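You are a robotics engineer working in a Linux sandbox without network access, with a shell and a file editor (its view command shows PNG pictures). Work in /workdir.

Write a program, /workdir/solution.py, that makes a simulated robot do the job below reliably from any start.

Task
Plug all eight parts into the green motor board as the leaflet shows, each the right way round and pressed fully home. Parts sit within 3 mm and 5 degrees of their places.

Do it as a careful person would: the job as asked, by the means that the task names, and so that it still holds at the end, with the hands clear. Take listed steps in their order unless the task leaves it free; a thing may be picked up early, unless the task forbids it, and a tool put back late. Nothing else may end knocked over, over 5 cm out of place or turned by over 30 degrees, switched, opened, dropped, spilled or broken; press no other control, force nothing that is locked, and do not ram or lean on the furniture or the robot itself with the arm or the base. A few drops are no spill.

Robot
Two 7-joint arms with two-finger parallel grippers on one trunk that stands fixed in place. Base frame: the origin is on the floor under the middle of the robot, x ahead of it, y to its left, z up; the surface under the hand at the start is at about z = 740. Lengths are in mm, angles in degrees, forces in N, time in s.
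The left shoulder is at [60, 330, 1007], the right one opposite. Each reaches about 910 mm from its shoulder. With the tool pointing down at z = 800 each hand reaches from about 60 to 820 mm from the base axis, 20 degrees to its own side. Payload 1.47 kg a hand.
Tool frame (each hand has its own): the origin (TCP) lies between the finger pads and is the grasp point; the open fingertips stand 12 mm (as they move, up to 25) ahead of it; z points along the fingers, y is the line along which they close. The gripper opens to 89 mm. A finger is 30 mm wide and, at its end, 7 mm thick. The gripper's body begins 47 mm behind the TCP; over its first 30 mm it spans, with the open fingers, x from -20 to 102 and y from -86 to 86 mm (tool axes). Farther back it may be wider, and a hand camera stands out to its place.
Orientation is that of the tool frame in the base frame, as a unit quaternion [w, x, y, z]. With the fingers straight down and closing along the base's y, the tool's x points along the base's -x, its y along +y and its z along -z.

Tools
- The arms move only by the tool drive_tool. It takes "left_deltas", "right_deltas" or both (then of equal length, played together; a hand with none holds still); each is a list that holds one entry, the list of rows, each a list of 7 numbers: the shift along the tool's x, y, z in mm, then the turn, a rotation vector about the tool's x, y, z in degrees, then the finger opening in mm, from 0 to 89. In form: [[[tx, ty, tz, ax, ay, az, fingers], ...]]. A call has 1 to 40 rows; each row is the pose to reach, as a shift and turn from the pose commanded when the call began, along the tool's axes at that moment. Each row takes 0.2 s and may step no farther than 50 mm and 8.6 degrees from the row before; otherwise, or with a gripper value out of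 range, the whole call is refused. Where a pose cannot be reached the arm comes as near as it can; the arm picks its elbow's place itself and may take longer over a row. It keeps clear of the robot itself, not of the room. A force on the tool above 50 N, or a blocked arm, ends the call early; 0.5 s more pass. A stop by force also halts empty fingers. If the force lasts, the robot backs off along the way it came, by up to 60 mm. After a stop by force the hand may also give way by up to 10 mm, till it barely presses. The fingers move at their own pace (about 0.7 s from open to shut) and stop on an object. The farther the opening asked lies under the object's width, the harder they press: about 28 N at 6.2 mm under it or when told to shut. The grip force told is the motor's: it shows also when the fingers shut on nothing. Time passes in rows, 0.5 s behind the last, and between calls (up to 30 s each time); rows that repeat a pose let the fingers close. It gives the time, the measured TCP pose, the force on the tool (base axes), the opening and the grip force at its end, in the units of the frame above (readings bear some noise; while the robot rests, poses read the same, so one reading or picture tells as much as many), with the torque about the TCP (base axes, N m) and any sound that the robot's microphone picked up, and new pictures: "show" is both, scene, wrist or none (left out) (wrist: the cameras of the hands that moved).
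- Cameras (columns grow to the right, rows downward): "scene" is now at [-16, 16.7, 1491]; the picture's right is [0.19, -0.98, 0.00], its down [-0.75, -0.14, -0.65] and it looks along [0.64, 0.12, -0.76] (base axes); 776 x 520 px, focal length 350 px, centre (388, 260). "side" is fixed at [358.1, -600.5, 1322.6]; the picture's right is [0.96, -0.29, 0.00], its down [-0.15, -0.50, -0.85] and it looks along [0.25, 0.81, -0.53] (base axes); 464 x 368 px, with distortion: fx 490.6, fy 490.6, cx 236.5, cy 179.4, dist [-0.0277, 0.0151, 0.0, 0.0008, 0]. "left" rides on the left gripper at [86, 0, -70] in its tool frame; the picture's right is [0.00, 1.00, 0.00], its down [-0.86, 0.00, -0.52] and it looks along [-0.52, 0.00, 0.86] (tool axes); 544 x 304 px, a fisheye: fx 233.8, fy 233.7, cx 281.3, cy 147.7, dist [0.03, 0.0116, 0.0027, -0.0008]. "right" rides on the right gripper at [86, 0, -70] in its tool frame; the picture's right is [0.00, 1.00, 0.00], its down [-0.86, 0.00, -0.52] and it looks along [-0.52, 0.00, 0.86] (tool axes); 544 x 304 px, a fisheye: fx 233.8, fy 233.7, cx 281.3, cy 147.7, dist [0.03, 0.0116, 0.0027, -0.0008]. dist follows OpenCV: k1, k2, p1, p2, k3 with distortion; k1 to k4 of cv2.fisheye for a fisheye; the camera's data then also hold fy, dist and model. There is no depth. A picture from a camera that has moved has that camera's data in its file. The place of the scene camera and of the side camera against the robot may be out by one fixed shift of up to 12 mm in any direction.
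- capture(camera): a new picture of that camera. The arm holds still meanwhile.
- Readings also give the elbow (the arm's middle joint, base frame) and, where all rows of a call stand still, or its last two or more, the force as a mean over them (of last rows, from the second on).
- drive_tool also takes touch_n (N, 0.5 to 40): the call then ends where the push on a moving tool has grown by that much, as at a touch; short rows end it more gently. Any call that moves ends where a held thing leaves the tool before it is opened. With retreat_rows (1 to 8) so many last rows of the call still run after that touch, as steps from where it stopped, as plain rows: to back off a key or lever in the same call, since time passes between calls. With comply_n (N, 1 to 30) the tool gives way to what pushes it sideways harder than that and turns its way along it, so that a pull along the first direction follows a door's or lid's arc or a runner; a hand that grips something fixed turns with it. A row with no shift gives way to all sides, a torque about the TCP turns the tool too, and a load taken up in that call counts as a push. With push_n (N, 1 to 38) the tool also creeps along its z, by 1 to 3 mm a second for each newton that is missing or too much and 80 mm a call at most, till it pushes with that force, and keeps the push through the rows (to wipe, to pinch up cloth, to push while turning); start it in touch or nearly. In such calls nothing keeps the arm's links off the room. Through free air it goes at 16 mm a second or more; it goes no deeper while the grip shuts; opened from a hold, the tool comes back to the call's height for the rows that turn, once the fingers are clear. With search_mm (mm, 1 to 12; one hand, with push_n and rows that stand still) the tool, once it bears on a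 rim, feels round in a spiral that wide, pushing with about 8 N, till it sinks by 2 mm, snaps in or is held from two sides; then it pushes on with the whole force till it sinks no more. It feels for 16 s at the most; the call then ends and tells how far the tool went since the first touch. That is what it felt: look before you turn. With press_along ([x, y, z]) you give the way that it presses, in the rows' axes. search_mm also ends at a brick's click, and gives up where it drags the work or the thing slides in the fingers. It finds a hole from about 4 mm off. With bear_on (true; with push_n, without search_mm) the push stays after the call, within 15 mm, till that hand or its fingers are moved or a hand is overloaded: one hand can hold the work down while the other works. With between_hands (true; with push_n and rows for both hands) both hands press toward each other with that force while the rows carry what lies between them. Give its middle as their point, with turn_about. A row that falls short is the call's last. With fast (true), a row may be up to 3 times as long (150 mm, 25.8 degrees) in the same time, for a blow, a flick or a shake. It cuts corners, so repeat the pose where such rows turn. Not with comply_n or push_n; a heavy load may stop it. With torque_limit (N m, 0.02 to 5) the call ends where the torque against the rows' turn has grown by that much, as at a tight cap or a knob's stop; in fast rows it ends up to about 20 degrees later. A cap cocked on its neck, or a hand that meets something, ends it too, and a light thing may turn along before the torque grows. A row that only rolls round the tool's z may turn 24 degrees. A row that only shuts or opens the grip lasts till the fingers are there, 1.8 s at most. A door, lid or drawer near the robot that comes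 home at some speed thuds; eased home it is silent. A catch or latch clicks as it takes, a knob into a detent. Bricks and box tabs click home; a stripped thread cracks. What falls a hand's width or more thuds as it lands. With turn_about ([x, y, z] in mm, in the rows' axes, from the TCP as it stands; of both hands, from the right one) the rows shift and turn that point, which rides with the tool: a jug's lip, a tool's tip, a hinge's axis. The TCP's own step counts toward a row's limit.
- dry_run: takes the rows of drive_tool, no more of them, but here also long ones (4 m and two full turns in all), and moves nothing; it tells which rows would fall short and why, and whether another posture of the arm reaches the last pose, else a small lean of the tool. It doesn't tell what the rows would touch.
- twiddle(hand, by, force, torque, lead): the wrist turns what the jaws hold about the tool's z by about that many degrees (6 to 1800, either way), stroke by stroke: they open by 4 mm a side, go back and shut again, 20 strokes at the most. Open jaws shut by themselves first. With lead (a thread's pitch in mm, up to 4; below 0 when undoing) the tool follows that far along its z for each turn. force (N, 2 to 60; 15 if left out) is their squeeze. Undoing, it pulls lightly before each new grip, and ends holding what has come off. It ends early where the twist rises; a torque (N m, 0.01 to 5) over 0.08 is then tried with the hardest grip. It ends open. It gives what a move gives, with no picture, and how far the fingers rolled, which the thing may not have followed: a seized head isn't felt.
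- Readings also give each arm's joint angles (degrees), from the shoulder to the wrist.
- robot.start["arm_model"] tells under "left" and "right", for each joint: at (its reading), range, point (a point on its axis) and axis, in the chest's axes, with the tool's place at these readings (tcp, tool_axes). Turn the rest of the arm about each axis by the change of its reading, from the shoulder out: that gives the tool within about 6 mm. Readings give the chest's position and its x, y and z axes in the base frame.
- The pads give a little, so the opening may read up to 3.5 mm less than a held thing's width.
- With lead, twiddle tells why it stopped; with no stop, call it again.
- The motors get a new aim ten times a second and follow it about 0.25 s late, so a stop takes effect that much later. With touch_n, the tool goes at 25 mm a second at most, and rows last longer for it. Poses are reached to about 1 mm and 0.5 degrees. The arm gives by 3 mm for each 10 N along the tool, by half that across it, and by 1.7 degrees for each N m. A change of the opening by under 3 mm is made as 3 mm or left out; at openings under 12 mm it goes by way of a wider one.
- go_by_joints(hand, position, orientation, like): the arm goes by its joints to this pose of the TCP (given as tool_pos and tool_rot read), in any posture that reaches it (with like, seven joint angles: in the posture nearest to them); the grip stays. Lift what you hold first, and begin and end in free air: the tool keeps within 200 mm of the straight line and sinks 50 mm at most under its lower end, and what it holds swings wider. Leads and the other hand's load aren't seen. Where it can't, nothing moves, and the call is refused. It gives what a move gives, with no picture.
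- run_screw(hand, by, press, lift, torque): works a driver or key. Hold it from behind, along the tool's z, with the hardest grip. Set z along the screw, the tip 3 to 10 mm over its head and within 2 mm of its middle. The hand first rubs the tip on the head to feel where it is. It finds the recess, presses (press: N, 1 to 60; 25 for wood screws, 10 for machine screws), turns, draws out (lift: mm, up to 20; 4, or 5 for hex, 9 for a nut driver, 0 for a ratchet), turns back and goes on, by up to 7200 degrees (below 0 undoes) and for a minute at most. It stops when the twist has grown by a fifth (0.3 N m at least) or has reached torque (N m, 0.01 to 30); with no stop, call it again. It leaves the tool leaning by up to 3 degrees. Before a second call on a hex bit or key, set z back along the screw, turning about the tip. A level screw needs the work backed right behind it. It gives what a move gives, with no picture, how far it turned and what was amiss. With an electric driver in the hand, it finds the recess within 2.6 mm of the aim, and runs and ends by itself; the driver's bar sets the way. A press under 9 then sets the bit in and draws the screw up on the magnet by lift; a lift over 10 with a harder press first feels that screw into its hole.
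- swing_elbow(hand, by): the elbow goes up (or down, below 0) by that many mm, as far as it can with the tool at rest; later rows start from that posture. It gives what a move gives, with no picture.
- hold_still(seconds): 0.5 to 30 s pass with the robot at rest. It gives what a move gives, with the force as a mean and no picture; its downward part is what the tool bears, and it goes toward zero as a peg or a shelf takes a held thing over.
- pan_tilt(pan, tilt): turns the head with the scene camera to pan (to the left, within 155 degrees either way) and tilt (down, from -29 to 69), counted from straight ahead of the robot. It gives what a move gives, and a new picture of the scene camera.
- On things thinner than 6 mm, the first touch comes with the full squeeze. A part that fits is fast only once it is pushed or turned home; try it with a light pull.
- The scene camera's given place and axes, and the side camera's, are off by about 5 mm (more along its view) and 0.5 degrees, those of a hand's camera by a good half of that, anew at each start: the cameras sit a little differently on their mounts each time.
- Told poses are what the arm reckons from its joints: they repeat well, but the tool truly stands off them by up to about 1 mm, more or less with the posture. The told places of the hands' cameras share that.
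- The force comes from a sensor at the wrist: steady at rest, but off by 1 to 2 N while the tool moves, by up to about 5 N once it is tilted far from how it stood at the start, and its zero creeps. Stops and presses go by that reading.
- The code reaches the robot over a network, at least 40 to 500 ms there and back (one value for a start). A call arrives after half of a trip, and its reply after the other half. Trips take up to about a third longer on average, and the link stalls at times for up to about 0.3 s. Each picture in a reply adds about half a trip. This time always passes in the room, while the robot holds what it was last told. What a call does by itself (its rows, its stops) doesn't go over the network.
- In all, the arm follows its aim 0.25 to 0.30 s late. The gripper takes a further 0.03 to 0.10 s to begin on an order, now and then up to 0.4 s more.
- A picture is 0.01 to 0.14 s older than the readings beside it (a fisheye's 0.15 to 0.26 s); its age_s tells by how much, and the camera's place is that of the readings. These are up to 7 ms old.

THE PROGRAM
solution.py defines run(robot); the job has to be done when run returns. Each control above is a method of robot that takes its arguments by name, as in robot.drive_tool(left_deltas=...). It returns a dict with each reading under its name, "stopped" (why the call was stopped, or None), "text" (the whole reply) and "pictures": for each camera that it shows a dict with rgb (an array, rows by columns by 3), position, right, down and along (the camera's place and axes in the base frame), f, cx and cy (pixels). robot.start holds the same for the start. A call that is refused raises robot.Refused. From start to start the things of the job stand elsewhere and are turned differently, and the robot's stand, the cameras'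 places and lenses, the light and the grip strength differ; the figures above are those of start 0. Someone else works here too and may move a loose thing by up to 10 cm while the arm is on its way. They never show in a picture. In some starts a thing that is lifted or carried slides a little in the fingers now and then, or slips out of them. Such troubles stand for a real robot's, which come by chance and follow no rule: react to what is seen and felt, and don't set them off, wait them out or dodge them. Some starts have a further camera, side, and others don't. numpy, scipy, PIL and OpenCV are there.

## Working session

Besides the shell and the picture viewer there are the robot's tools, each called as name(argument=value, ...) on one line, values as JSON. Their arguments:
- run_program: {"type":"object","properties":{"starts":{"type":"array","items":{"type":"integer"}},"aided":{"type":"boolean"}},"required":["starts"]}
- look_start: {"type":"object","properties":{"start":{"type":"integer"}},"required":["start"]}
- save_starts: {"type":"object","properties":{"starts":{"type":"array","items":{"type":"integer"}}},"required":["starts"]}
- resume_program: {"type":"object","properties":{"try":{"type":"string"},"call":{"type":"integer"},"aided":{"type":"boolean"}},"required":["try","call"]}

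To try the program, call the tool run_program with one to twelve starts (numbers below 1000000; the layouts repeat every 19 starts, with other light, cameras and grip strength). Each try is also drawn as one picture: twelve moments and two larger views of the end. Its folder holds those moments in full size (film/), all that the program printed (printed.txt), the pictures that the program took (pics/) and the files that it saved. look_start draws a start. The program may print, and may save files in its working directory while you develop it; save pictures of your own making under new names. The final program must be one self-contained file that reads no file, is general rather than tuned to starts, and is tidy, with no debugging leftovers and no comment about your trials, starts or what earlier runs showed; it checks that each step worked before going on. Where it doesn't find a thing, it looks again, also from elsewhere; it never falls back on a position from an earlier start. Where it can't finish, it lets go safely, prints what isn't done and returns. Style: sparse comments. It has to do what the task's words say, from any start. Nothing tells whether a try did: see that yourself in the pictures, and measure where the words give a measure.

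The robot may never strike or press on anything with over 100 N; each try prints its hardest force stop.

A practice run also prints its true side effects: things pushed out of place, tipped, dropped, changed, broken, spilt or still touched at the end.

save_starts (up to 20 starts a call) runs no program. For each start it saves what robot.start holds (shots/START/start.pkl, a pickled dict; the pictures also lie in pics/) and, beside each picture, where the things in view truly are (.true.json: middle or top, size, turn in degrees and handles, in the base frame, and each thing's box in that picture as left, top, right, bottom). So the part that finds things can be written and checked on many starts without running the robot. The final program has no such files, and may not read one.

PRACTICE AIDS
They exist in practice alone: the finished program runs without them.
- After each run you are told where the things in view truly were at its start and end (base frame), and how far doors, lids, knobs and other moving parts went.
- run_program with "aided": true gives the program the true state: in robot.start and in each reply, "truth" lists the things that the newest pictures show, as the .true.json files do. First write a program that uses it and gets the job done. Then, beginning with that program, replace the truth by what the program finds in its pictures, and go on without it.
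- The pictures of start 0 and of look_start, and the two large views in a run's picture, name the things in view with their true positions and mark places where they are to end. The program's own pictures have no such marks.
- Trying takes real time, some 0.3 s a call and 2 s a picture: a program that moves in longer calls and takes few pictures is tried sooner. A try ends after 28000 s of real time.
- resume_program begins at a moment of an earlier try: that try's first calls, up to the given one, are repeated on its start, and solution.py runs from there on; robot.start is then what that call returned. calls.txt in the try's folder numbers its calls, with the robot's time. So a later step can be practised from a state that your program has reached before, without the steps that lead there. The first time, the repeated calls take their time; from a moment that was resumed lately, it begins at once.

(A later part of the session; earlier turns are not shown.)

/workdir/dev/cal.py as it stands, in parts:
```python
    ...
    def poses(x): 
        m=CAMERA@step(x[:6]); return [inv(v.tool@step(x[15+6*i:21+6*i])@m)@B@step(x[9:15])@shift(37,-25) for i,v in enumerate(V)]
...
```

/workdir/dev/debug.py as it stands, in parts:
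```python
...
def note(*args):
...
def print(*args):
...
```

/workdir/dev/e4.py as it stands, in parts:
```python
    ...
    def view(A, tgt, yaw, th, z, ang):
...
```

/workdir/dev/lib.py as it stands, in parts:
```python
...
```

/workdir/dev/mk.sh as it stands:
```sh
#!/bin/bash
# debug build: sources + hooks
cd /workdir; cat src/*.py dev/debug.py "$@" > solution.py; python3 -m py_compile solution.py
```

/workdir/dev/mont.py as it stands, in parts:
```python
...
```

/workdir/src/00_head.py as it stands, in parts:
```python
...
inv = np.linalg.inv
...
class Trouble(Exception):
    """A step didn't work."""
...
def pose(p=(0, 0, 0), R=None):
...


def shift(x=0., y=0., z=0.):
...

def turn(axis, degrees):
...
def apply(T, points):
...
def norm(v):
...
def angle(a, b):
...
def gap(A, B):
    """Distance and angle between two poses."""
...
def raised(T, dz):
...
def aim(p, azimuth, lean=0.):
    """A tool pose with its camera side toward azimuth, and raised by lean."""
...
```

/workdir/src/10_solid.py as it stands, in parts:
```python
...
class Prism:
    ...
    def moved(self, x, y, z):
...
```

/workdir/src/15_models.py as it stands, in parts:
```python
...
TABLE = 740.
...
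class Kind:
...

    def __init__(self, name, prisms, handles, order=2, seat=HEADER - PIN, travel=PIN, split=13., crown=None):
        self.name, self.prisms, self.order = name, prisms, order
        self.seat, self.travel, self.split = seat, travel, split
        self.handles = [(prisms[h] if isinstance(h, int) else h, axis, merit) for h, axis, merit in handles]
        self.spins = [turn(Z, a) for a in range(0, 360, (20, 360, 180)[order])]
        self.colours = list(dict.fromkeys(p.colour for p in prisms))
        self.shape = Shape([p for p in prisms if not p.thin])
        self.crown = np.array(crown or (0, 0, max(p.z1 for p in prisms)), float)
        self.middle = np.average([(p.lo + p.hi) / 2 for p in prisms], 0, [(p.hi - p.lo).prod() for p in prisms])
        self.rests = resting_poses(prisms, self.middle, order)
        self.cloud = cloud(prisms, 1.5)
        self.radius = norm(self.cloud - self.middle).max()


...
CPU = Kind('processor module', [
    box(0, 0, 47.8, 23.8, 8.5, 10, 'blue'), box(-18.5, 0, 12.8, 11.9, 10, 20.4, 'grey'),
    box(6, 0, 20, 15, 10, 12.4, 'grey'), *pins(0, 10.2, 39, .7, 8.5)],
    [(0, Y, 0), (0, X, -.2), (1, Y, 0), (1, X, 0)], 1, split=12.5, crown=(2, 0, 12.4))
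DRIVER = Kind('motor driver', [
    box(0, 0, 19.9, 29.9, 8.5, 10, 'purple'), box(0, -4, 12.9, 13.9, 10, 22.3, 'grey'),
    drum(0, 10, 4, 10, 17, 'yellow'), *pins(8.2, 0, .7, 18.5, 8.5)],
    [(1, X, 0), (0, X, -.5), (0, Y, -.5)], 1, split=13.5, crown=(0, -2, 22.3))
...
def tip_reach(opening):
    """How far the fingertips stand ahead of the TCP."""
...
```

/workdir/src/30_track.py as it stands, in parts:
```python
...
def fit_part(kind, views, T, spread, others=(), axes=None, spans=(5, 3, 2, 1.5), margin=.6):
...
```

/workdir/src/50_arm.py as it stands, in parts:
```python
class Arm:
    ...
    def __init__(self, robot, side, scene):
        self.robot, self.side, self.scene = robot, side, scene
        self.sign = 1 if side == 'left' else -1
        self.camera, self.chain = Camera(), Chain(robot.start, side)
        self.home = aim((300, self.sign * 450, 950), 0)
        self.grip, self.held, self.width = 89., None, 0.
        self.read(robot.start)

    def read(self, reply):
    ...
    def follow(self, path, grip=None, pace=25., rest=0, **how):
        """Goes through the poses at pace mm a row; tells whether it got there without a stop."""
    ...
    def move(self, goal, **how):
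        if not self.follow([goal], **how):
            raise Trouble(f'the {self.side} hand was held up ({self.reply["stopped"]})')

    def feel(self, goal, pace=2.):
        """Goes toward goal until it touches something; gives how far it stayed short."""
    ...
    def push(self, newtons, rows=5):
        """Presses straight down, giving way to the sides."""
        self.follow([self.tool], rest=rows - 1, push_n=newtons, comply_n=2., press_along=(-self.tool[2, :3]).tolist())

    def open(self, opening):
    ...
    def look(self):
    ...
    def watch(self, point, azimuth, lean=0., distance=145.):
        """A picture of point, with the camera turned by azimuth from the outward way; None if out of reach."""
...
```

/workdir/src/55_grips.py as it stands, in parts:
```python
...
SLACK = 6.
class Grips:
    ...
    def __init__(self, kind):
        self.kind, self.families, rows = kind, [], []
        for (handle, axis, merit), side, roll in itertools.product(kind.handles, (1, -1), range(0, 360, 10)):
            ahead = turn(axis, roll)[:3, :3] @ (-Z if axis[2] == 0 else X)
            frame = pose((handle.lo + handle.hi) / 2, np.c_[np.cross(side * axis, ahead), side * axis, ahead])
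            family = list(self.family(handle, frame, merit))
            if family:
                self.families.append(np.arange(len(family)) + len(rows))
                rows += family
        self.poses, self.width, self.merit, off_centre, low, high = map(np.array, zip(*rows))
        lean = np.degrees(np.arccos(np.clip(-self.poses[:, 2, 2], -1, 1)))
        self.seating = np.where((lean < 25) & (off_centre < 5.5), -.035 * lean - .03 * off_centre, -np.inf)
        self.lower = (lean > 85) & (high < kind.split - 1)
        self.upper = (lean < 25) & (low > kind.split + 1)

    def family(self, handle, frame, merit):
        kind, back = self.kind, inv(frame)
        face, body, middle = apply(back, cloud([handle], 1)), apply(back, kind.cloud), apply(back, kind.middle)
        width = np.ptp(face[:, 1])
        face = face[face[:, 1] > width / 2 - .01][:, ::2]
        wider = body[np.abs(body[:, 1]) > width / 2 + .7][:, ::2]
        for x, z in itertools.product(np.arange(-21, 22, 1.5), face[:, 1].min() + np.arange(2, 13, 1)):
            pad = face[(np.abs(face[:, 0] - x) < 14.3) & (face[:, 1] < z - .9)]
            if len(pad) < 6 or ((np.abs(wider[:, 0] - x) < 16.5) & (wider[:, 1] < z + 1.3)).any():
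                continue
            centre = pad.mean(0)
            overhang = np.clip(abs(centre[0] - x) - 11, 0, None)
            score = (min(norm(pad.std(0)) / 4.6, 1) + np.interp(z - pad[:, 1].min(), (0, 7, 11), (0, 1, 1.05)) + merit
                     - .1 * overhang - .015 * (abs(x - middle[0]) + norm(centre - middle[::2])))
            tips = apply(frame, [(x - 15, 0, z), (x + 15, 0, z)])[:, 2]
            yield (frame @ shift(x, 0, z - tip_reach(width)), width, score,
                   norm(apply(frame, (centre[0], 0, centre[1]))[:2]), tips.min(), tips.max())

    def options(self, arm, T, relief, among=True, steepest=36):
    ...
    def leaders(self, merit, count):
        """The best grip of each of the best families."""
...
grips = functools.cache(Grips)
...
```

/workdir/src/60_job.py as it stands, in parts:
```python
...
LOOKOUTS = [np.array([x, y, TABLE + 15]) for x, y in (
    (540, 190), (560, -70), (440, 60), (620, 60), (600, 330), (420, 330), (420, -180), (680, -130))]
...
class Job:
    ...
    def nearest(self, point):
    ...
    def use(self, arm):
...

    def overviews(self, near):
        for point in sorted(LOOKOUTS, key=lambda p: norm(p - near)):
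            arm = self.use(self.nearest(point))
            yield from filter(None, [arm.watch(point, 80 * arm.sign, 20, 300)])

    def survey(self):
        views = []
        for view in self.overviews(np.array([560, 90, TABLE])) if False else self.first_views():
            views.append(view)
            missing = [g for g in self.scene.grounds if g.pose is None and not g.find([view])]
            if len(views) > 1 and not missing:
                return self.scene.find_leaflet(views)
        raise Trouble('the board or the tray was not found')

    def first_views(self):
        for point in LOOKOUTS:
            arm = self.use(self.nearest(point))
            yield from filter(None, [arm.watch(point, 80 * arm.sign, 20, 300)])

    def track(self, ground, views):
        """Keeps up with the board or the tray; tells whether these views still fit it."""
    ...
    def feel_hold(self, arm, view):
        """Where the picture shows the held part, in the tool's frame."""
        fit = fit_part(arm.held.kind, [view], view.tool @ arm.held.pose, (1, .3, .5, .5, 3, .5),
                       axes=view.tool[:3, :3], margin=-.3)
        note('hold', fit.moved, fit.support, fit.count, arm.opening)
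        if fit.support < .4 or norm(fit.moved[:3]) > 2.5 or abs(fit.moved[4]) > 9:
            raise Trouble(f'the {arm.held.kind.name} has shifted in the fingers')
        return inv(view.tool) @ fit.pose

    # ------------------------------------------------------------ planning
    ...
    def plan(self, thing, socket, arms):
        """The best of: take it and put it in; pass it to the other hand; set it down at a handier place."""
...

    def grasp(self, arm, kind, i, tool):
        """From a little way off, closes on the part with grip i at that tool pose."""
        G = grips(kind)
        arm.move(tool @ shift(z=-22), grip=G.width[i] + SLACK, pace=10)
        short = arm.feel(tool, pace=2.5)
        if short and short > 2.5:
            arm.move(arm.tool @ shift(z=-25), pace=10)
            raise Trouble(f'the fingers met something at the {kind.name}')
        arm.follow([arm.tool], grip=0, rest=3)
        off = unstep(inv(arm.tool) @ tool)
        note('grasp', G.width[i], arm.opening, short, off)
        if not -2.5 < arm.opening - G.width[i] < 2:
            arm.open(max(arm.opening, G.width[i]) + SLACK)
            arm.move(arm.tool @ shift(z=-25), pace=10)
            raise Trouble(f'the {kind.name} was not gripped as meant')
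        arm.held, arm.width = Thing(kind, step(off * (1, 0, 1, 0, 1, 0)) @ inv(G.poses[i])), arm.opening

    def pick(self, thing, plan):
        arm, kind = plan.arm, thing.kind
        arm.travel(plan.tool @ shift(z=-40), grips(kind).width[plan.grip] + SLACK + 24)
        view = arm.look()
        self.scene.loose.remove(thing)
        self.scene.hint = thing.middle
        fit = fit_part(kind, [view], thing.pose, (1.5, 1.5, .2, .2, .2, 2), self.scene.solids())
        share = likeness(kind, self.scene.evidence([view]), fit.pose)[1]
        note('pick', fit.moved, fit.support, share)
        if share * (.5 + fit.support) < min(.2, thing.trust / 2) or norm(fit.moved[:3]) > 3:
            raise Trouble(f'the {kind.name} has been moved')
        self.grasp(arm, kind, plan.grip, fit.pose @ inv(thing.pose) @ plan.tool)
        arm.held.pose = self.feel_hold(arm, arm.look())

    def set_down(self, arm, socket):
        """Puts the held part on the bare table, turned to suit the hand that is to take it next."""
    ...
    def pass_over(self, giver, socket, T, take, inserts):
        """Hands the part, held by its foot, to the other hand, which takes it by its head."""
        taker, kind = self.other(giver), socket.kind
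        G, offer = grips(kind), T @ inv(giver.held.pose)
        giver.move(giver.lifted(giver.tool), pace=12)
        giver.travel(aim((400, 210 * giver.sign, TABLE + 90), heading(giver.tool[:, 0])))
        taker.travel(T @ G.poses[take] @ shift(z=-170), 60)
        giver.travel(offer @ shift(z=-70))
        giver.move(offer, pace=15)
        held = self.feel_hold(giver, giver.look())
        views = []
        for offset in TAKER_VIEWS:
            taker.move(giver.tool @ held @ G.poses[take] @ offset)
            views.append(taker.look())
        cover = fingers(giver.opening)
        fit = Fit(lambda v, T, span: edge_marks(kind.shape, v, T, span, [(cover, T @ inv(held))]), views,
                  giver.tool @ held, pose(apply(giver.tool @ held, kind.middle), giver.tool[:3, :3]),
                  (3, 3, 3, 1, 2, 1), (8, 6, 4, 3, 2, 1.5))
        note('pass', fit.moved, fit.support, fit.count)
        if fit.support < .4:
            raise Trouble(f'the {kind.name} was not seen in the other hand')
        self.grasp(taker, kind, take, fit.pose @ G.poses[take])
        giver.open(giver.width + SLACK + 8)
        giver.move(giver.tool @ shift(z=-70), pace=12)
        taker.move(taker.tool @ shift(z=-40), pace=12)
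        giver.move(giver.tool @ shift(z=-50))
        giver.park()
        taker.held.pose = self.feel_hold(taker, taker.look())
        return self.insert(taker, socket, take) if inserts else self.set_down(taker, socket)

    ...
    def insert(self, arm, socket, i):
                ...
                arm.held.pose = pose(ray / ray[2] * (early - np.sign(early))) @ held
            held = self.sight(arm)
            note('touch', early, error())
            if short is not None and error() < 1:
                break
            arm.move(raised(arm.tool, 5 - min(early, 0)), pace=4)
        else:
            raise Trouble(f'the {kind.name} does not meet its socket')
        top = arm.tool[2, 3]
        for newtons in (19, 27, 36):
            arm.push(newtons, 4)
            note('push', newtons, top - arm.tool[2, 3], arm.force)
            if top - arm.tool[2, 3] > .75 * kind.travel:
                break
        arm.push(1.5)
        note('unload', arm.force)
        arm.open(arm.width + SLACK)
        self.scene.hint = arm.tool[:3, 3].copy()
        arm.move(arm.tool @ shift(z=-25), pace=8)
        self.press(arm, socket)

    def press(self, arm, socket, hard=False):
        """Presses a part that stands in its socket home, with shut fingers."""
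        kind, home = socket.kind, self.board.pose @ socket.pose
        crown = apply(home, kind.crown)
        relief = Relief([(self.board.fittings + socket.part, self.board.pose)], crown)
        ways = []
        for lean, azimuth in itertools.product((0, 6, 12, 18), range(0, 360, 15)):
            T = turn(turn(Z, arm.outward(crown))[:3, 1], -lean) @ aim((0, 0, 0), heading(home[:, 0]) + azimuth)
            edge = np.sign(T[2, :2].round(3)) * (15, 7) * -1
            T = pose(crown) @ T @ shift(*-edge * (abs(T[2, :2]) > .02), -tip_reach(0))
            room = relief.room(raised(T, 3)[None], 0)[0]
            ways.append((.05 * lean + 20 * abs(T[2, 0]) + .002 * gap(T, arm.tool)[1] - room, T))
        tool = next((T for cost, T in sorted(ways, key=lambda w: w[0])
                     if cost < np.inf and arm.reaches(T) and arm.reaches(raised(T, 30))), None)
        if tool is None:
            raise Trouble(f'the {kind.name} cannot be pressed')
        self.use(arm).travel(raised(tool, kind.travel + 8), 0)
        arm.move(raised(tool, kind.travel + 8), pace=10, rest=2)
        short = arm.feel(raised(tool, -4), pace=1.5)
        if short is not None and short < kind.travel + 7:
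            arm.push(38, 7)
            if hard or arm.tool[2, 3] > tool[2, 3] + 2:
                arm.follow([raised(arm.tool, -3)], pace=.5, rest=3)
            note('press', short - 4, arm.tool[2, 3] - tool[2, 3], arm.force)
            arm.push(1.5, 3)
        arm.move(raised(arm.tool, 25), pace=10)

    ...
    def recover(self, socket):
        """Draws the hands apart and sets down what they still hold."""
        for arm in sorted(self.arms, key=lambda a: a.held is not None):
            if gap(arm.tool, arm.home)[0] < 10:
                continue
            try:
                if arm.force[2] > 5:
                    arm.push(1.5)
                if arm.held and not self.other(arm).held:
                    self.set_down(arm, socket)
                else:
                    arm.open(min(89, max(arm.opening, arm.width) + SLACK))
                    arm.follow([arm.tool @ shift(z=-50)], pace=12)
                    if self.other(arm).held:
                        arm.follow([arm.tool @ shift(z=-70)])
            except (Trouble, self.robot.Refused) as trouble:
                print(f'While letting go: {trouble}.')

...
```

```bash
cd /workdir && python3 - <<'EOF'
import re
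def sub(path, old, new):
    s=open(path).read(); assert s.count(old)==1, (path, old, s.count(old)); open(path,'w').write(s.replace(old,new))
A='src/50_arm.py'; J='src/60_job.py'; G='src/55_grips.py'
sub(A,"""        if not self.follow([goal], **how):
            raise Trouble(f'the {self.side} hand was held up ({self.reply["stopped"]})')
""","""        if not self.follow([goal], **how) and (self.reply['stopped'] or not self.follow([goal], **how)):
            raise Trouble(f'the {self.side} hand was held up')
""")
sub(A,'''        """Presses straight down, giving way to the sides."""
        self.follow([self.tool], rest=rows - 1, push_n=newtons, comply_n=2., press_along=(-self.tool[2, :3]).tolist())
''','''        """Presses straight down, giving way to the sides; tells whether something snapped in."""
        self.follow([self.tool], rest=rows - 1, push_n=newtons, comply_n=2., press_along=(-self.tool[2, :3]).tolist())
        return 'snap' in str(self.reply.get('heard'))

    def unload(self):
        for newtons in (12, 5, 1.5):
            if self.force[2] > newtons + 2:
                self.push(newtons)
''')
sub(G,"(wider[:, 1] < z + 1.3)).any():","(wider[:, 1] < z + .9)).any():")
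sub(G,"""            yield (frame @ shift(x, 0, z - tip_reach(width)), width, score,
                   norm(apply(frame, (centre[0], 0, centre[1]))[:2]), tips.min(), tips.max())
""","""            under = wider[(np.abs(wider[:, 0] - x) < 13) & (wider[:, 1] < z + 1.8)]
            thrust = np.insert(np.r_[under, [centre]], 1, 0, 1)
            yield (frame @ shift(x, 0, z - tip_reach(width)), width, score, len(under) > 0,
                   norm(apply(frame, thrust)[:, :2]).min(), tips.min(), tips.max())
""")
sub(G,"self.poses, self.width, self.merit, off_centre, low, high","self.poses, self.width, self.merit, backed, off_centre, low, high")
sub(G,"-.035 * lean - .03 * off_centre, -np.inf)","kind.stiff * backed - .035 * lean - .03 * off_centre, -np.inf)")
M='src/15_models.py'
sub(M,"split=13., crown=None):","split=13., crown=None, stiff=.3):\n        self.stiff = stiff")
sub(M,"split=12.5, crown=(2, 0, 12.4))","split=12.5, crown=(2, 0, 12.4), stiff=2.)")
sub(J,'''        fit = fit_part(arm.held.kind, [view], view.tool @ arm.held.pose, (1, .3, .5, .5, 3, .5),
                       axes=view.tool[:3, :3], margin=-.3)
        note('hold', fit.moved, fit.support, fit.count, arm.opening)
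        if fit.support < .4 or norm(fit.moved[:3]) > 2.5 or abs(fit.moved[4]) > 9:
            raise Trouble(f'the {arm.held.kind.name} has shifted in the fingers')
        return inv(view.tool) @ fit.pose
''','''        kind, ray = arm.held.kind, arm.held.middle - arm.camera.mount[:3, 3]
        axes = (view.tool @ turn(Y, -angle(ray, Z)))[:3, :3]
        fit, free = (fit_part(kind, [view], view.tool @ arm.held.pose, spread, axes=axes, margin=-.3)
                     for spread in ((1, .4, .02, .02, .02, .02), (4, .4, 2, .1, 8, .1)))
        note('hold', fit.moved[:2], fit.support, fit.count, 'free', free.moved, free.support, arm.opening)
        if fit.support < max(.3, .65 * free.support) or norm(fit.moved[:3]) > 2.5:
            raise Trouble(f'the {kind.name} has shifted in the fingers')
        return inv(view.tool) @ fit.pose
''')
sub(J,"        arm.held.pose = self.feel_hold(arm, arm.look())\n\n    def set_down","        self.feel_hold(arm, arm.look())\n\n    def set_down")
sub(J,"        taker.held.pose = self.feel_hold(taker, taker.look())\n","        self.feel_hold(taker, taker.look())\n")
sub(J,'''        top = arm.tool[2, 3]
        for newtons in (19, 27, 36):
            arm.push(newtons, 4)
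            note('push', newtons, top - arm.tool[2, 3], arm.force)
            if top - arm.tool[2, 3] > .75 * kind.travel:
                break
        arm.push(1.5)
        note('unload', arm.force)
        arm.open(arm.width + SLACK)
        self.scene.hint = arm.tool[:3, 3].copy()
        arm.move(arm.tool @ shift(z=-25), pace=8)
        self.press(arm, socket)
''','''        top = arm.tool[2, 3]
        for newtons in (15, 20, 24, 28, 32, 35, 38, 38):
            snapped = arm.push(newtons, 3)
            note('push', newtons, top - arm.tool[2, 3], arm.force)
            if snapped or top - arm.tool[2, 3] > kind.travel + 4:
                break
        if snapped:
            arm.push(20, 3)
        print('seat', kind.name, snapped, newtons, arm.reply[arm.side + '_grasp_force'])
        arm.unload()
        note('unload', top - arm.tool[2, 3], arm.force)
        arm.open(arm.width + SLACK)
        self.scene.hint = arm.tool[:3, 3].copy()
        arm.move(arm.tool @ shift(z=-25), pace=8)
        if not snapped:
            self.press(arm, socket)
''')
sub(J,"            arm.push(1.5, 3)\n","            arm.unload()\n")
sub(J,"""                if arm.force[2] > 5:
                    arm.push(1.5)
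""","""                arm.unload()
""")
sub(J,'''    def grasp(self, arm, kind, i, tool):
        """From a little way off, closes on the part with grip i at that tool pose."""
        G = grips(kind)
        arm.move(tool @ shift(z=-22), grip=G.width[i] + SLACK, pace=10)
        short = arm.feel(tool, pace=2.5)
        if short and short > 2.5:
            arm.move(arm.tool @ shift(z=-25), pace=10)
            raise Trouble(f'the fingers met something at the {kind.name}')
''','''    def grasp(self, arm, kind, i, tool, deeper=0.):
        """From a little way off, closes on the part with grip i at that tool pose, or deeper as far as it goes."""
        G = grips(kind)
        arm.move(tool @ shift(z=-22), grip=G.width[i] + SLACK, pace=10)
        short = arm.feel(tool, pace=2.5)
        if short and short > 2.5:
            arm.move(arm.tool @ shift(z=-25), pace=10)
            raise Trouble(f'the fingers met something at the {kind.name}')
        if short is None and (deeper or gap(arm.tool, tool)[0] > .6):
            arm.feel(raised(tool, -deeper), pace=.6)
''')
sub(J,'''        self.grasp(arm, kind, plan.grip, fit.pose @ inv(thing.pose) @ plan.tool)
''','''        flat = np.ptp(apply(thing.pose, kind.cloud)[:, 2]) < 9
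        self.grasp(arm, kind, plan.grip, fit.pose @ inv(thing.pose) @ plan.tool, 3.5 * flat)
''')
sub(J,'''    def overviews(self, near):
        for point in sorted(LOOKOUTS, key=lambda p: norm(p - near)):
''','''    def overviews(self, near=None):
        for point in LOOKOUTS if near is None else sorted(LOOKOUTS, key=lambda p: norm(p - near)):
''')
sub(J,"self.overviews(np.array([560, 90, TABLE])) if False else self.first_views():","self.overviews():")
sub(J,'''    def first_views(self):
        for point in LOOKOUTS:
            arm = self.use(self.nearest(point))
            yield from filter(None, [arm.watch(point, 80 * arm.sign, 20, 300)])

''','')
sub(A,"aim((300, self.sign * 450, 950), 0)","aim((370, self.sign * 470, 940), 0)")
EOF
export OMP_NUM_THREADS=1 OPENBLAS_NUM_THREADS=1
cat > /tmp/t.py <<'EOF'
exec(open('/workdir/dev/lib.py').read())
for k in (CPU,DRIVER):
    G=grips(k); s=G.seating+G.merit
    for i in G.leaders(s,10): print(k.name,G.width[i].round(1),G.poses[i][:3,3],G.poses[i][:3,2],G.poses[i][:3,0],G.merit[i].round(2),G.seating[i].round(2),G.high[i] if hasattr(G,'high') else '')
EOF
python3 /tmp/t.py
```

```text
processor module 11.9 [-11.     0.    39.04] [ 0.  0. -1.] [-1.  0.  0.] 1.67 1.99 
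processor module 11.9 [-11.     0.    39.04] [ 0.  0. -1.] [1. 0. 0.] 1.67 1.99 
processor module 11.9 [-10.48   0.    38.82] [ 0.17  0.   -0.98] [-0.98  0.   -0.17] 1.63 1.57 
processor module 11.9 [-10.48   0.    38.82] [ 0.17  0.   -0.98] [0.98 0.   0.17] 1.63 1.57 
processor module 11.9 [-7.75  0.   41.61] [-0.17  0.   -0.98] [-0.98  0.    0.17] 1.13 1.64 
processor module 11.9 [-7.75  0.   41.61] [-0.17  0.   -0.98] [ 0.98  0.   -0.17] 1.13 1.64 
processor module 23.8 [ 0.    0.   24.59] [ 0.  0. -1.] [-1.  0.  0.] 1.88 -0.0 
processor module 23.8 [ 0.    0.   24.59] [ 0.  0. -1.] [1. 0. 0.] 1.88 -0.0 
processor module 23.8 [-4.69  0.   27.19] [ 0.17  0.   -0.98] [-0.98  0.   -0.17] 1.92 -0.39 
processor module 23.8 [-4.69  0.   27.19] [ 0.17  0.   -0.98] [0.98 0.   0.17] 1.92 -0.39 
motor driver 12.9 [ 0.   -1.   36.96] [ 0.  0. -1.] [0. 1. 0.] 1.97 0.3 
motor driver 12.9 [ 0.   -1.   36.96] [ 0.  0. -1.] [ 0. -1.  0.] 1.97 0.3 
motor driver 12.9 [ 0.   -7.58 39.04] [ 0.   -0.17 -0.98] [ 0.    0.98 -0.17] 1.81 -0.05 
motor driver 12.9 [ 0.   -7.58 39.04] [ 0.   -0.17 -0.98] [ 0.   -0.98  0.17] 1.81 -0.05 
motor driver 12.9 [ 0.   -6.5  38.99] [ 0.    0.17 -0.98] [0.   0.98 0.17] 1.94 -0.18 
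motor driver 12.9 [ 0.   -6.5  38.99] [ 0.    0.17 -0.98] [ 0.   -0.98 -0.17] 1.94 -0.18 
motor driver 29.9 [ 0.    0.   24.32] [ 0.  0. -1.] [-1.  0.  0.] 1.49 -0.0 
motor driver 29.9 [ 0.    0.   24.32] [ 0.  0. -1.] [1. 0. 0.] 1.49 -0.0 
motor driver 19.9 [ 0.    0.   24.68] [ 0.  0. -1.] [0. 1. 0.] 1.47 -0.0 
motor driver 19.9 [ 0.    0.   24.68] [ 0.  0. -1.] [ 0. -1.  0.] 1.47 -0.0 
```

```bash
cd /workdir && dev/mk.sh
```

```text
(no output)
```

run_program(starts=[17,8,14], aided=true)

```text
start 17: the program ran to its end; ended at 904 s after 438 calls; force stops 2, the hardest at 89 N; side effects: none; picture: runs/016_start17/film.png
truly, at the start (base frame, mm): motor board middle [543.0, 213.0, 759.0], turned -15.0 degrees; processor module middle [547.0, -37.0, 762.0], turned -90.0 degrees; motor driver middle [653.0, -25.0, 763.0], turned -90.0 degrees; motor driver middle [653.0, -80.0, 763.0], turned -90.0 degrees; motor driver middle [653.0, -135.0, 763.0], turned -90.0 degrees; relay middle [600.0, -25.0, 767.0], turned -90.0 degrees; fuse middle [600.0, -80.0, 762.0], turned -90.0 degrees; terminal plug middle [600.0, -135.0, 762.0], turned -90.0 degrees; speed knob middle [542.0, -107.0, 760.0], turned 17.0 degrees; module board middle [595.0, -80.0, 749.0], turned -90.0 degrees
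truly, at the end (base frame, mm): motor board middle [541.0, 213.0, 759.0], turned -15.0 degrees; processor module middle [490.0, 203.0, 770.0], turned -15.0 degrees; motor driver middle [492.0, 253.0, 771.0], turned -15.0 degrees; motor driver middle [533.0, 242.0, 771.0], turned -15.0 degrees; motor driver middle [573.0, 231.0, 771.0], turned -16.0 degrees; relay middle [576.0, 179.0, 775.0], turned -16.0 degrees; fuse middle [606.0, 171.0, 770.0], turned -16.0 degrees; terminal plug middle [612.0, 220.0, 771.0], turned 164.0 degrees; speed knob middle [541.0, 189.0, 775.0], turned 51.0 degrees
seat processor module False 38 28.0
seat motor driver True 28 27.7
seat motor driver True 32 27.7
seat motor driver True 32 28.1
seat relay True 24 28.3
seat fuse True 20 27.8
Trying again: the terminal plug slipped out.
The board has been moved.
seat terminal plug True 20 27.7
seat speed knob False 38 28.0
filled 8 calls 438 pics 128 cpu 123

start 8: the program ran to its end; ended at 1108 s after 527 calls; force stops 1, the hardest at 50 N; side effects: none; picture: runs/016_start8/film.png
truly, at the start (base frame, mm): motor board middle [598.0, 236.0, 759.0], turned -33.0 degrees; processor module middle [547.0, 13.0, 762.0], turned -90.0 degrees; motor driver middle [653.0, 25.0, 763.0], turned -90.0 degrees; motor driver middle [653.0, -30.0, 763.0], turned -90.0 degrees; motor driver middle [653.0, -85.0, 763.0], turned -90.0 degrees; relay middle [600.0, 25.0, 767.0], turned -90.0 degrees; fuse middle [600.0, -30.0, 762.0], turned -90.0 degrees; terminal plug middle [601.0, -63.0, 759.0], turned -61.0 degrees; speed knob middle [551.0, -54.0, 760.0], turned -175.0 degrees; module board middle [595.0, -30.0, 749.0], turned -90.0 degrees
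truly, at the end (base frame, mm): motor board middle [597.0, 236.0, 759.0], turned -33.0 degrees; processor module middle [545.0, 241.0, 771.0], turned -33.0 degrees; motor driver middle [563.0, 288.0, 771.0], turned -33.0 degrees; motor driver middle [598.0, 265.0, 771.0], turned -33.0 degrees; motor driver middle [633.0, 242.0, 771.0], turned -33.0 degrees; relay middle [619.0, 193.0, 775.0], turned -33.0 degrees; fuse middle [645.0, 176.0, 770.0], turned -33.0 degrees; terminal plug middle [666.0, 221.0, 771.0], turned 147.0 degrees; speed knob middle [589.0, 212.0, 775.0], turned -159.0 degrees
seat processor module True 32 27.9
seat motor driver True 24 27.7
seat motor driver True 28 28.0
seat motor driver True 20 28.0
seat relay True 32 27.5
seat fuse True 20 27.5
Trying again: the terminal plug slipped out.
The board has been moved.
Trying again: the board was not found.
Trying again: there is no grip for the terminal plug.
Trying again: there is no grip for the terminal plug.
Trying again: there is no grip for the terminal plug.
Trying again: there is no grip for the terminal plug.
seat terminal plug True 20 28.2
seat speed knob True 38 28.0
filled 8 calls 527 pics 154 cpu 131

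start 14: the program ran to its end; ended at 1479 s after 741 calls; force stops 0; side effects: none; picture: runs/016_start14/film.png
truly, at the start (base frame, mm): motor board middle [613.0, 69.0, 759.0], turned 115.0 degrees; processor module middle [541.0, -143.0, 762.0], turned -89.0 degrees; motor driver middle [647.0, -129.0, 763.0], turned -89.0 degrees; motor driver middle [648.0, -184.0, 763.0], turned -89.0 degrees; motor driver middle [648.0, -239.0, 763.0], turned -89.0 degrees; relay middle [594.0, -130.0, 767.0], turned -89.0 degrees; fuse middle [586.0, -166.0, 754.0], turned 164.0 degrees; terminal plug middle [595.0, -240.0, 762.0], turned -89.0 degrees; speed knob middle [542.0, -227.0, 760.0], turned -89.0 degrees; module board middle [590.0, -185.0, 749.0], turned -89.0 degrees; controller leaflet middle [854.0, 55.0, 873.0], turned -94.0 degrees
truly, at the end (base frame, mm): motor board middle [505.0, 44.0, 759.0], turned 75.0 degrees; processor module middle [516.0, -7.0, 771.0], turned 75.0 degrees; motor driver middle [488.0, 76.0, 771.0], turned 75.0 degrees; motor driver middle [477.0, 36.0, 771.0], turned 75.0 degrees; motor driver middle [466.0, -5.0, 771.0], turned 75.0 degrees; relay middle [540.0, 79.0, 775.0], turned -105.0 degrees; fuse middle [548.0, 108.0, 770.0], turned 74.0 degrees; terminal plug middle [499.0, 115.0, 771.0], turned -105.0 degrees; speed knob middle [530.0, 44.0, 775.0], turned -53.0 degrees; module board middle [590.0, -185.0, 749.0], turned -89.0 degrees
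seat processor module False 38 27.7
Trying again: the board is not where it was.
seat processor module False 38 28.4
Trying again: the board is not where it was.
seat processor module True 38 28.2
seat motor driver True 28 27.8
seat motor driver True 32 27.3
seat motor driver True 35 27.9
seat relay True 32 28.1
seat fuse False 32 28.4
seat fuse True 24 27.6
seat terminal plug True 28 27.8
seat speed knob True 20 28.5
filled 8 calls 741 pics 195 cpu 191
```

```bash
cd /workdir && grep -v -E 'plans|examine|jump' runs/016_start17/notes.txt | cut -c1-170
```

```text
 37  13 pick [ 0.7  0.7 -0.7 -0.4 -0.3  0.8] 0.86 0.74
 40  13 grasp 11.90 12.10 None [ 0.3  0.3  0.9 -0.2  0.1  0.1]
 41  14     true-in-hand [-0.3 -0.3 -0.2] tilt 0 1
 41  14 hold [ 0.1 -0.5] 0.77 138 free [ 0.  -0.4 -0.6 -0.1  0.1 -0.2] 0.70 12.10
 44  15     true-in-hand [-0.2 -0.8 -0.9] tilt 1 0
 44  15 hold [ 0.1 -0.4] 0.76 150 free [ 0.1 -0.2 -0.2 -0.1 -0.8 -0.3] 0.76 12.10
 46  16     true-in-hand [ 0.6 -0.6 -0.1] tilt 0 0
 46  16 hold [ 0.1 -0.3] 0.78 154 free [ 0.  -0.1 -0.9 -0.1  0.  -0.2] 0.79 12.10
 50  17     true-in-hand [-0.1 -1.  -0.4] tilt 1 0
 50  17 hold [0.1 0. ] 0.76 149 free [-0.   0.2 -3.  -0.1  2.2 -0.2] 0.81 12.10
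 50  17 touch 0.21 0.43
 51  17 push 15 2.70 [-6.2  2.2 15.1]
 52  17 push 20 3.20 [-4.3  0.2 18.8]
 53  17 push 24 4.00 [-3.4  1.1 21.7]
 54  17 push 28 4.80 [-2.6  0.3 27. ]
 55  17 push 32 5.20 [-3.8  1.1 31.1]
 56  17 push 35 5.80 [-2.5  0.4 34.5]
 57  17 push 38 6.20 [-1.4 -0.4 36. ]
 58  17 STOP stopped in row 3 (left hand): the force on the tool passed its limit at 58 N (the readings are from after the stop); the commanded pose is now the measured o
 58  17 push 38 7.00 [ 0.1  0.  -1. ]
 58  17 >>> seat processor module False 38 28.00
 58  17 unload 7.00 [ 0.1  0.  -1. ]
 64  17 SOUND heard: snap
 64  17 press 1.96 -0.94 [-4.9  1.7 38.5]
 74  20 misfit processor module [ 0.  -0.   0.   1.4  0.3 -0.3] 1.08
 74  20 >>> 1: the processor module is home.
 93  28 pick [ 0.7  0.5  0.1 -0.  -0.1 -0.4] 0.87 0.40
 96  28 grasp 12.90 12.80 None [ 0.2 -0.2  0.2  0.  -0.3 -0.1]
 97  29     true-in-hand [-0.4 -1.4  1. ] tilt 0 0
 97  29 hold [-0.9  0.3] 0.49 63 free [-1.4  0.2  2.4 -0.  -3.7 -0.1] 0.59 12.80
100  30     true-in-hand [-0.3  0.   2.8] tilt 3 1
100  30 hold [ 1.4 -0.1] 0.67 91 free [ 1.  -0.1 -0.6  0.  -3.6  0.1] 0.72 12.80
102  31     true-in-hand [0.5 0.3 3.1] tilt 2 1
102  31 hold [ 1.1 -0.1] 0.50 67 free [ 0.2 -0.2  3.2 -0.  -1.5 -0. ] 0.51 12.80
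106  32     true-in-hand [0.1 0.4 0.2] tilt 2 0
106  32 hold [ 0.3 -0. ] 0.59 79 free [-0.  -0.1 -1.   0.  -3.1  0.1] 0.65 12.80
106  32 touch 2.55 0.67
107  32 push 15 0.80 [-4.   1.3 15.2]
108  32 push 20 0.90 [-3.8  0.8 18.8]
109  32 push 24 3.60 [-4.1  0.7 22.7]
110  32 SOUND heard: snap
110  32 push 28 6.80 [-5.2  1.6 27.6]
111  32 >>> seat motor driver True 28 27.70
114  32 unload 6.80 [1.6 0.5 2.6]
122  35 misfit motor driver [ 0.1  0.   0.4 -0.5 -2.5  0.3] 0.74
122  35 >>> 2: the motor driver is home.
132  39 pick [ 0.5  0.1  0.6  0.2 -0.2 -0. ] 0.83 0.65
135  39 grasp 12.90 12.80 None [ 0.1  0.1  0.1  0.   0.2 -0.4]
136  40     true-in-hand [-0.4 -0.8 -0.9] tilt 0 0
136  40 hold [-0.3 -0.1] 0.67 93 free [-0.3 -0.   1.8 -0.  -1.9  0. ] 0.71 12.80
139  41     true-in-hand [-1.3 -0.   2.3] tilt 2 0
139  41 hold [1.3 0.1] 0.78 111 free [ 1.2  0.1  1.1 -0.  -1.3  0. ] 0.78 12.80
141  42     true-in-hand [-1.4  0.4  2.7] tilt 2 0
141  42 hold [ 1.3 -0.1] 0.71 101 free [ 1.2  0.   1.2  0.  -1.5 -0.1] 0.70 12.80
144  43     true-in-hand [-0.6 -0.2  0.3] tilt 2 1
144  43 hold [0.1 0.1] 0.72 102 free [-0.1  0.  -1.5  0.  -1.3 -0.1] 0.73 12.80
144  43 touch 2.96 0.91
145  43 push 15 1.00 [-4.6 -3.6 13.2]
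146  43 push 20 2.30 [-2.4 -2.  16.6]
147  43 push 24 2.70 [-3.  -2.6 21.7]
148  43 push 28 3.50 [-3.7 -3.4 26.6]
149  43 SOUND heard: snap
149  43 push 32 8.00 [-0.3 -0.4 25.4]
150  43 >>> seat motor driver True 32 27.70
153  43 unload 7.90 [2.3 2.4 1.2]
162  46 misfit motor driver [-0.3 -0.1  0.1 -0.6  0.5 -0.3] 0.74
162  46 >>> 3: the motor driver is home.
170  50 pick [ 0.3  0.1  0.5  0.3 -0.3 -0. ] 0.86 0.63
173  50 grasp 12.90 12.80 None [ 0.2 -0.4 -0.  -0.2 -0.2 -0.4]
174  51     true-in-hand [-0.1 -0.3 -1.3] tilt 0 1
174  51 hold [-0.4 -0. ] 0.67 93 free [-0.6 -0.   0.3 -0.  -2.2  0.1] 0.69 12.80
177  52     true-in-hand [-0.4  0.5 -1.3] tilt 1 0
177  52 hold [-0.4  0.1] 0.79 109 free [-0.3  0.1 -0.2  0.   0.7  0.1] 0.80 12.80
179  53     true-in-hand [-0.  -0.1 -0.3] tilt 1 0
179  53 hold [-0.4  0.1] 0.80 110 free [-0.5  0.  -0.8  0.  -0.2  0.1] 0.80 12.80
183  54     true-in-hand [-0.1  0.  -0.8] tilt 0 0
183  54 hold [-0.5 -0. ] 0.76 105 free [-0.6 -0.  -0.8  0.  -1.2 -0. ] 0.79 12.80
183  54 touch 0.58 0.26
184  54 push 15 1.00 [-3.9 -4.1 12.7]
185  54 push 20 1.20 [-3.1 -3.9 18.1]
186  54 push 24 1.50 [-3.2 -1.8 21.2]
187  54 push 28 1.70 [-4.5 -4.9 27. ]
188  54 SOUND heard: snap
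188  54 push 32 6.90 [-1.6 -0.5 27.6]
189  54 >>> seat motor driver True 32 28.10
192  54 unload 7.00 [2.4 1.4 1.8]
201  57 misfit motor driver [-0.2 -0.1  0.7 -1.2  0.8 -0.5] 0.76
201  57 >>> 4: the motor driver is home.
210  61 pick [ 0.4 -0.4  0.1 -0.1 -0.2 -1.3] 0.99 0.89
213  61 grasp 17.60 18.00 None [ 0.   0.1  0.1 -0.   0.3  0.1]
214  62     true-in-hand [-1.   0.3  0.9] tilt 0 0
214  62 hold [ 0.2 -0.1] 0.94 139 free [ 0.1 -0.1  1.7 -0.   3.   0.1] 0.99 18.00
217  63     true-in-hand [-0.1 -1.2  0.6] tilt 1 0
217  63 hold [-0.5  0.1] 0.64 94 free [-0.   0.1  0.3  0.   2.3 -0.1] 0.78 18.00
219  64     true-in-hand [-0.1 -0.9  0.4] tilt 0 1
219  64 hold [-0.5  0.2] 0.57 84 free [ 0.1  0.2  0.2 -0.   2.4 -0.1] 0.76 18.00
223  65     true-in-hand [ 1.2 -0.6  0.2] tilt 0 0
223  65 hold [ 0.  -0.1] 0.70 103 free [ 0.6 -0.2 -0.2  0.   2.6 -0.1] 0.78 18.00
223  65 touch 2.02 1.21
225  66     true-in-hand [ 1.4 -0.5 -0.2] tilt 0 0
225  66 hold [ 0.  -0.1] 0.77 114 free [ 0.5 -0.  -1.8  0.1  1.9 -0.3] 0.78 18.00
229  67     true-in-hand [ 1.  -0.8 -0.5] tilt 0 0
229  67 hold [-0.1 -0.1] 0.76 113 free [ 0.6 -0.1 -0.1  0.   2.7 -0. ] 0.86 18.00
229  67 touch 1.01 0.91
230  67 push 15 2.80 [-7.3  2.7 13.9]
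231  67 push 20 3.50 [-4.6  1.3 18.1]
232  67 SOUND heard: snap
232  67 push 24 6.60 [-2.9  0.3 20.9]
233  67 >>> seat relay True 24 28.30
236  67 unload 6.60 [ 0.  -0.5  3.2]
244  70 misfit relay [-0.1 -0.1  1.1  1.5  0.3 -0.4] 1.27
244  70 >>> 5: the relay is home.
252  74 pick [ 0.5 -0.2 -0.  -0.1 -0.1  0.9] 0.83 0.79
256  74 grasp 18.40 19.20 None [ 0.4 -0.5  0.4 -0.3 -0.   0. ]
257  75     true-in-hand [-2.  -0.3  0.3] tilt 0 0
257  75 hold [-1.1  0. ] 0.53 53 free [-0.9 -0.3  5.   0.  -0.5  0. ] 0.60 19.20
260  76     true-in-hand [-1.3 -0.9  0.3] tilt 1 0
260  76 hold [-1.4 -0.2] 0.73 73 free [-1.3 -0.2  2.5  0.   2.2  0. ] 0.78 19.20
262  77     true-in-hand [-1.2 -1.   0. ] tilt 0 0
262  77 hold [-1.4 -0. ] 0.64 64 free [-1.3 -0.1  3.2 -0.   2.5  0. ] 0.69 19.20
266  78     true-in-hand [-1.2 -1.7  0.4] tilt 0 0
266  78 hold [-1.3 -0.1] 0.70 70 free [-1.3 -0.1  3.1  0.   2.1  0. ] 0.73 19.20
266  78 touch 0.24 0.33
267  78 push 15 3.20 [-5.   2.8 12.1]
268  78 SOUND heard: snap
268  78 push 20 6.10 [-2.9  0.9 14.8]
269  78 >>> seat fuse True 20 27.80
272  78 unload 6.10 [ 2.5 -0.3  1.6]
281  81 misfit fuse [-0.1 -0.6  0.8 -1.7  2.6 -0.8] 1.04
281  81 >>> 6: the fuse is home.
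289  85 pick [ 0.2 -0.   0.   0.1  0.  -0.5] 0.96 0.47
293  85 grasp 14.80 15.10 None [-0.8 -0.8 -0.  -0.3 -0.1 -0.1]
294  86     true-in-hand [ 0.3 -0.8 -0. ] tilt 0 1
294  86 hold [-0.2  0.2] 0.62 65 free [-0.2 -0.   2.8  0.  -0.6  0.1] 0.74 14.80
296  86 STOP stopped in row 13 (left hand): the held thing left the tool; the commanded pose is now the measured one
296  86 >>> Trying again: the terminal plug slipped out.
306  90 >>> The board has been moved.
331 101 pick [-0.1  0.3  0.3  0.2 -0.   0.2] 1.00 0.42
334 101 grasp 14.80 14.80 None [-0.6  0.5 -0.2 -0.2 -0.3  0.2]
335 102     true-in-hand [ 0.1 -0.5 -0.5] tilt 90 90
335 102 hold [-0.1  0. ] 0.86 90 free [-0.2 -0.   1.5  0.  -1.  -0.1] 0.90 14.80
341 103     true-in-hand [-0.5  0.4 -0.5] tilt 45 45
341 103 hold [-0.2 -0.1] 0.81 85 free [-0.2 -0.1  1.4  0.   0.1  0. ] 0.85 14.80
347 106 pass [-0.5  1.1 -2.7  0.3 -0.7 -0.4] 0.90 304
351 106 grasp 14.80 15.10 None [-0.4 -0.3  0.2  0.2  0.   0.4]
357 107     true-in-hand [-2.6 -0.4 -0. ] tilt 45 44
357 107 hold [-0.2  0. ] 0.73 77 free [-0.1 -0.1  3.8  0.   0.8  0.1] 0.98 15.10
360 108     true-in-hand [1.  0.1 0.5] tilt 0 0
360 108 hold [ 0.1 -0.1] 0.67 70 free [ 0.1 -0.1  3.4 -0.1 -0.2  0. ] 0.83 14.80
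362 109     true-in-hand [ 0.6 -0.3  0.3] tilt 1 1
362 109 hold [0.1 0.2] 0.72 76 free [ 0.2 -0.1  3.4 -0.  -0.   0.1] 0.94 14.80
365 110     true-in-hand [0.8 0.5 0.9] tilt 0 0
365 110 hold [0.1 0.2] 0.72 76 free [ 0.1  0.   1.9 -0.   0.3  0. ] 0.86 14.80
365 110 touch 0.60 0.32
366 110 push 15 2.60 [-5.6  0.7 13. ]
367 110 SOUND heard: snap
367 110 push 20 5.80 [-2.3  1.1 13.4]
368 110 >>> seat terminal plug True 20 27.70
371 110 unload 5.70 [2.3 0.3 2.7]
379 113 misfit terminal plug [ 0.  -0.   0.6  0.7 -0.5  0.3] 0.54
379 113 >>> 7: the terminal plug is home.
387 117 pick [ 0.4 -0.  -0.2  0.1 -0.1  1.2] 0.89 0.47
391 117 grasp 18.00 18.00 None [ 0.2  0.2  0.2  0.2  0.  -0. ]
392 118     true-in-hand [-0.5 -1.3 -0.1] tilt 0 0
392 118 hold [-0.5  0.1] 0.69 85 free [-0.5  0.1  0.5 -0.   4.4  0. ] 0.85 18.00
395 119     true-in-hand [-0.7 -1.2 -0.5] tilt 0 0
395 119 hold [-0.6  0.1] 0.65 81 free [-0.5  0.   0.8 -0.   4.7  0. ] 0.73 18.00
397 120     true-in-hand [-0.5 -1.3 -0.1] tilt 0 0
397 120 hold [-0.5  0.1] 0.67 83 free [-0.5  0.1  0.  -0.   4.4  0. ] 0.77 18.00
401 121     true-in-hand [-3.3 -1.2  3.4] tilt 1 1
401 121 hold [0.1 0.3] 0.51 56 free [ 0.2 -0.   4.  -0.   5.5  0. ] 0.61 18.00
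401 121 touch -4.50 3.43
403 122     true-in-hand [-2.6 -1.1  3.9] tilt 1 0
403 122 hold [0.2 0.3] 0.56 61 free [ 0.1 -0.   4.4 -0.   4.4  0. ] 0.79 18.00
407 123     true-in-hand [-0.  -1.4 -0.7] tilt 0 0
407 123 hold [-0.3 -0.3] 0.68 84 free [-0.2 -0.3 -1.2 -0.   4.3  0. ] 0.78 18.00
407 123 touch 4.78 4.31
409 124     true-in-hand [ 0.  -1.5 -0.4] tilt 0 0
409 124 hold [-0.3 -0.4] 0.65 80 free [-0.3 -0.4  0.9  0.   3.7 -0. ] 0.74 18.00
412 125     true-in-hand [ 0.5 -1.4  0.2] tilt 1 1
412 125 hold [-0.4 -0.4] 0.69 85 free [-0.3 -0.4  0.2  0.   4.1 -0. ] 0.74 18.00
412 125 touch 1.02 0.48
413 125 push 15 2.20 [-0.7  0.1  9.9]
414 125 push 20 4.40 [-5.1  0.1 18.9]
415 125 push 24 4.50 [-4.2  1.2 22.7]
416 125 push 28 5.00 [-4.8  0.5 26.3]
417 125 push 32 6.70 [-2.2  0.8 29. ]
418 125 push 35 10.30 [-2.5 -0.3 30.7]
419 125 STOP stopped in row 3 (left hand): the force on the tool passed its limit at 89 N (the readings are from after the stop); the commanded pose is now the measured o
419 125 push 38 23.10 [-3.3  0.4  2.3]
419 125 >>> seat speed knob False 38 28.00
419 125 unload 23.10 [-3.3  0.4  2.3]
426 125 SOUND heard: snap
426 125 press 1.50 -0.11 [-3.3  1.  35.6]
436 128 misfit speed knob [-0.1 -0.1  0.8  0.3 -0.9 -4.6] 0.88
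436 128 >>> 8: the speed knob is home.
```

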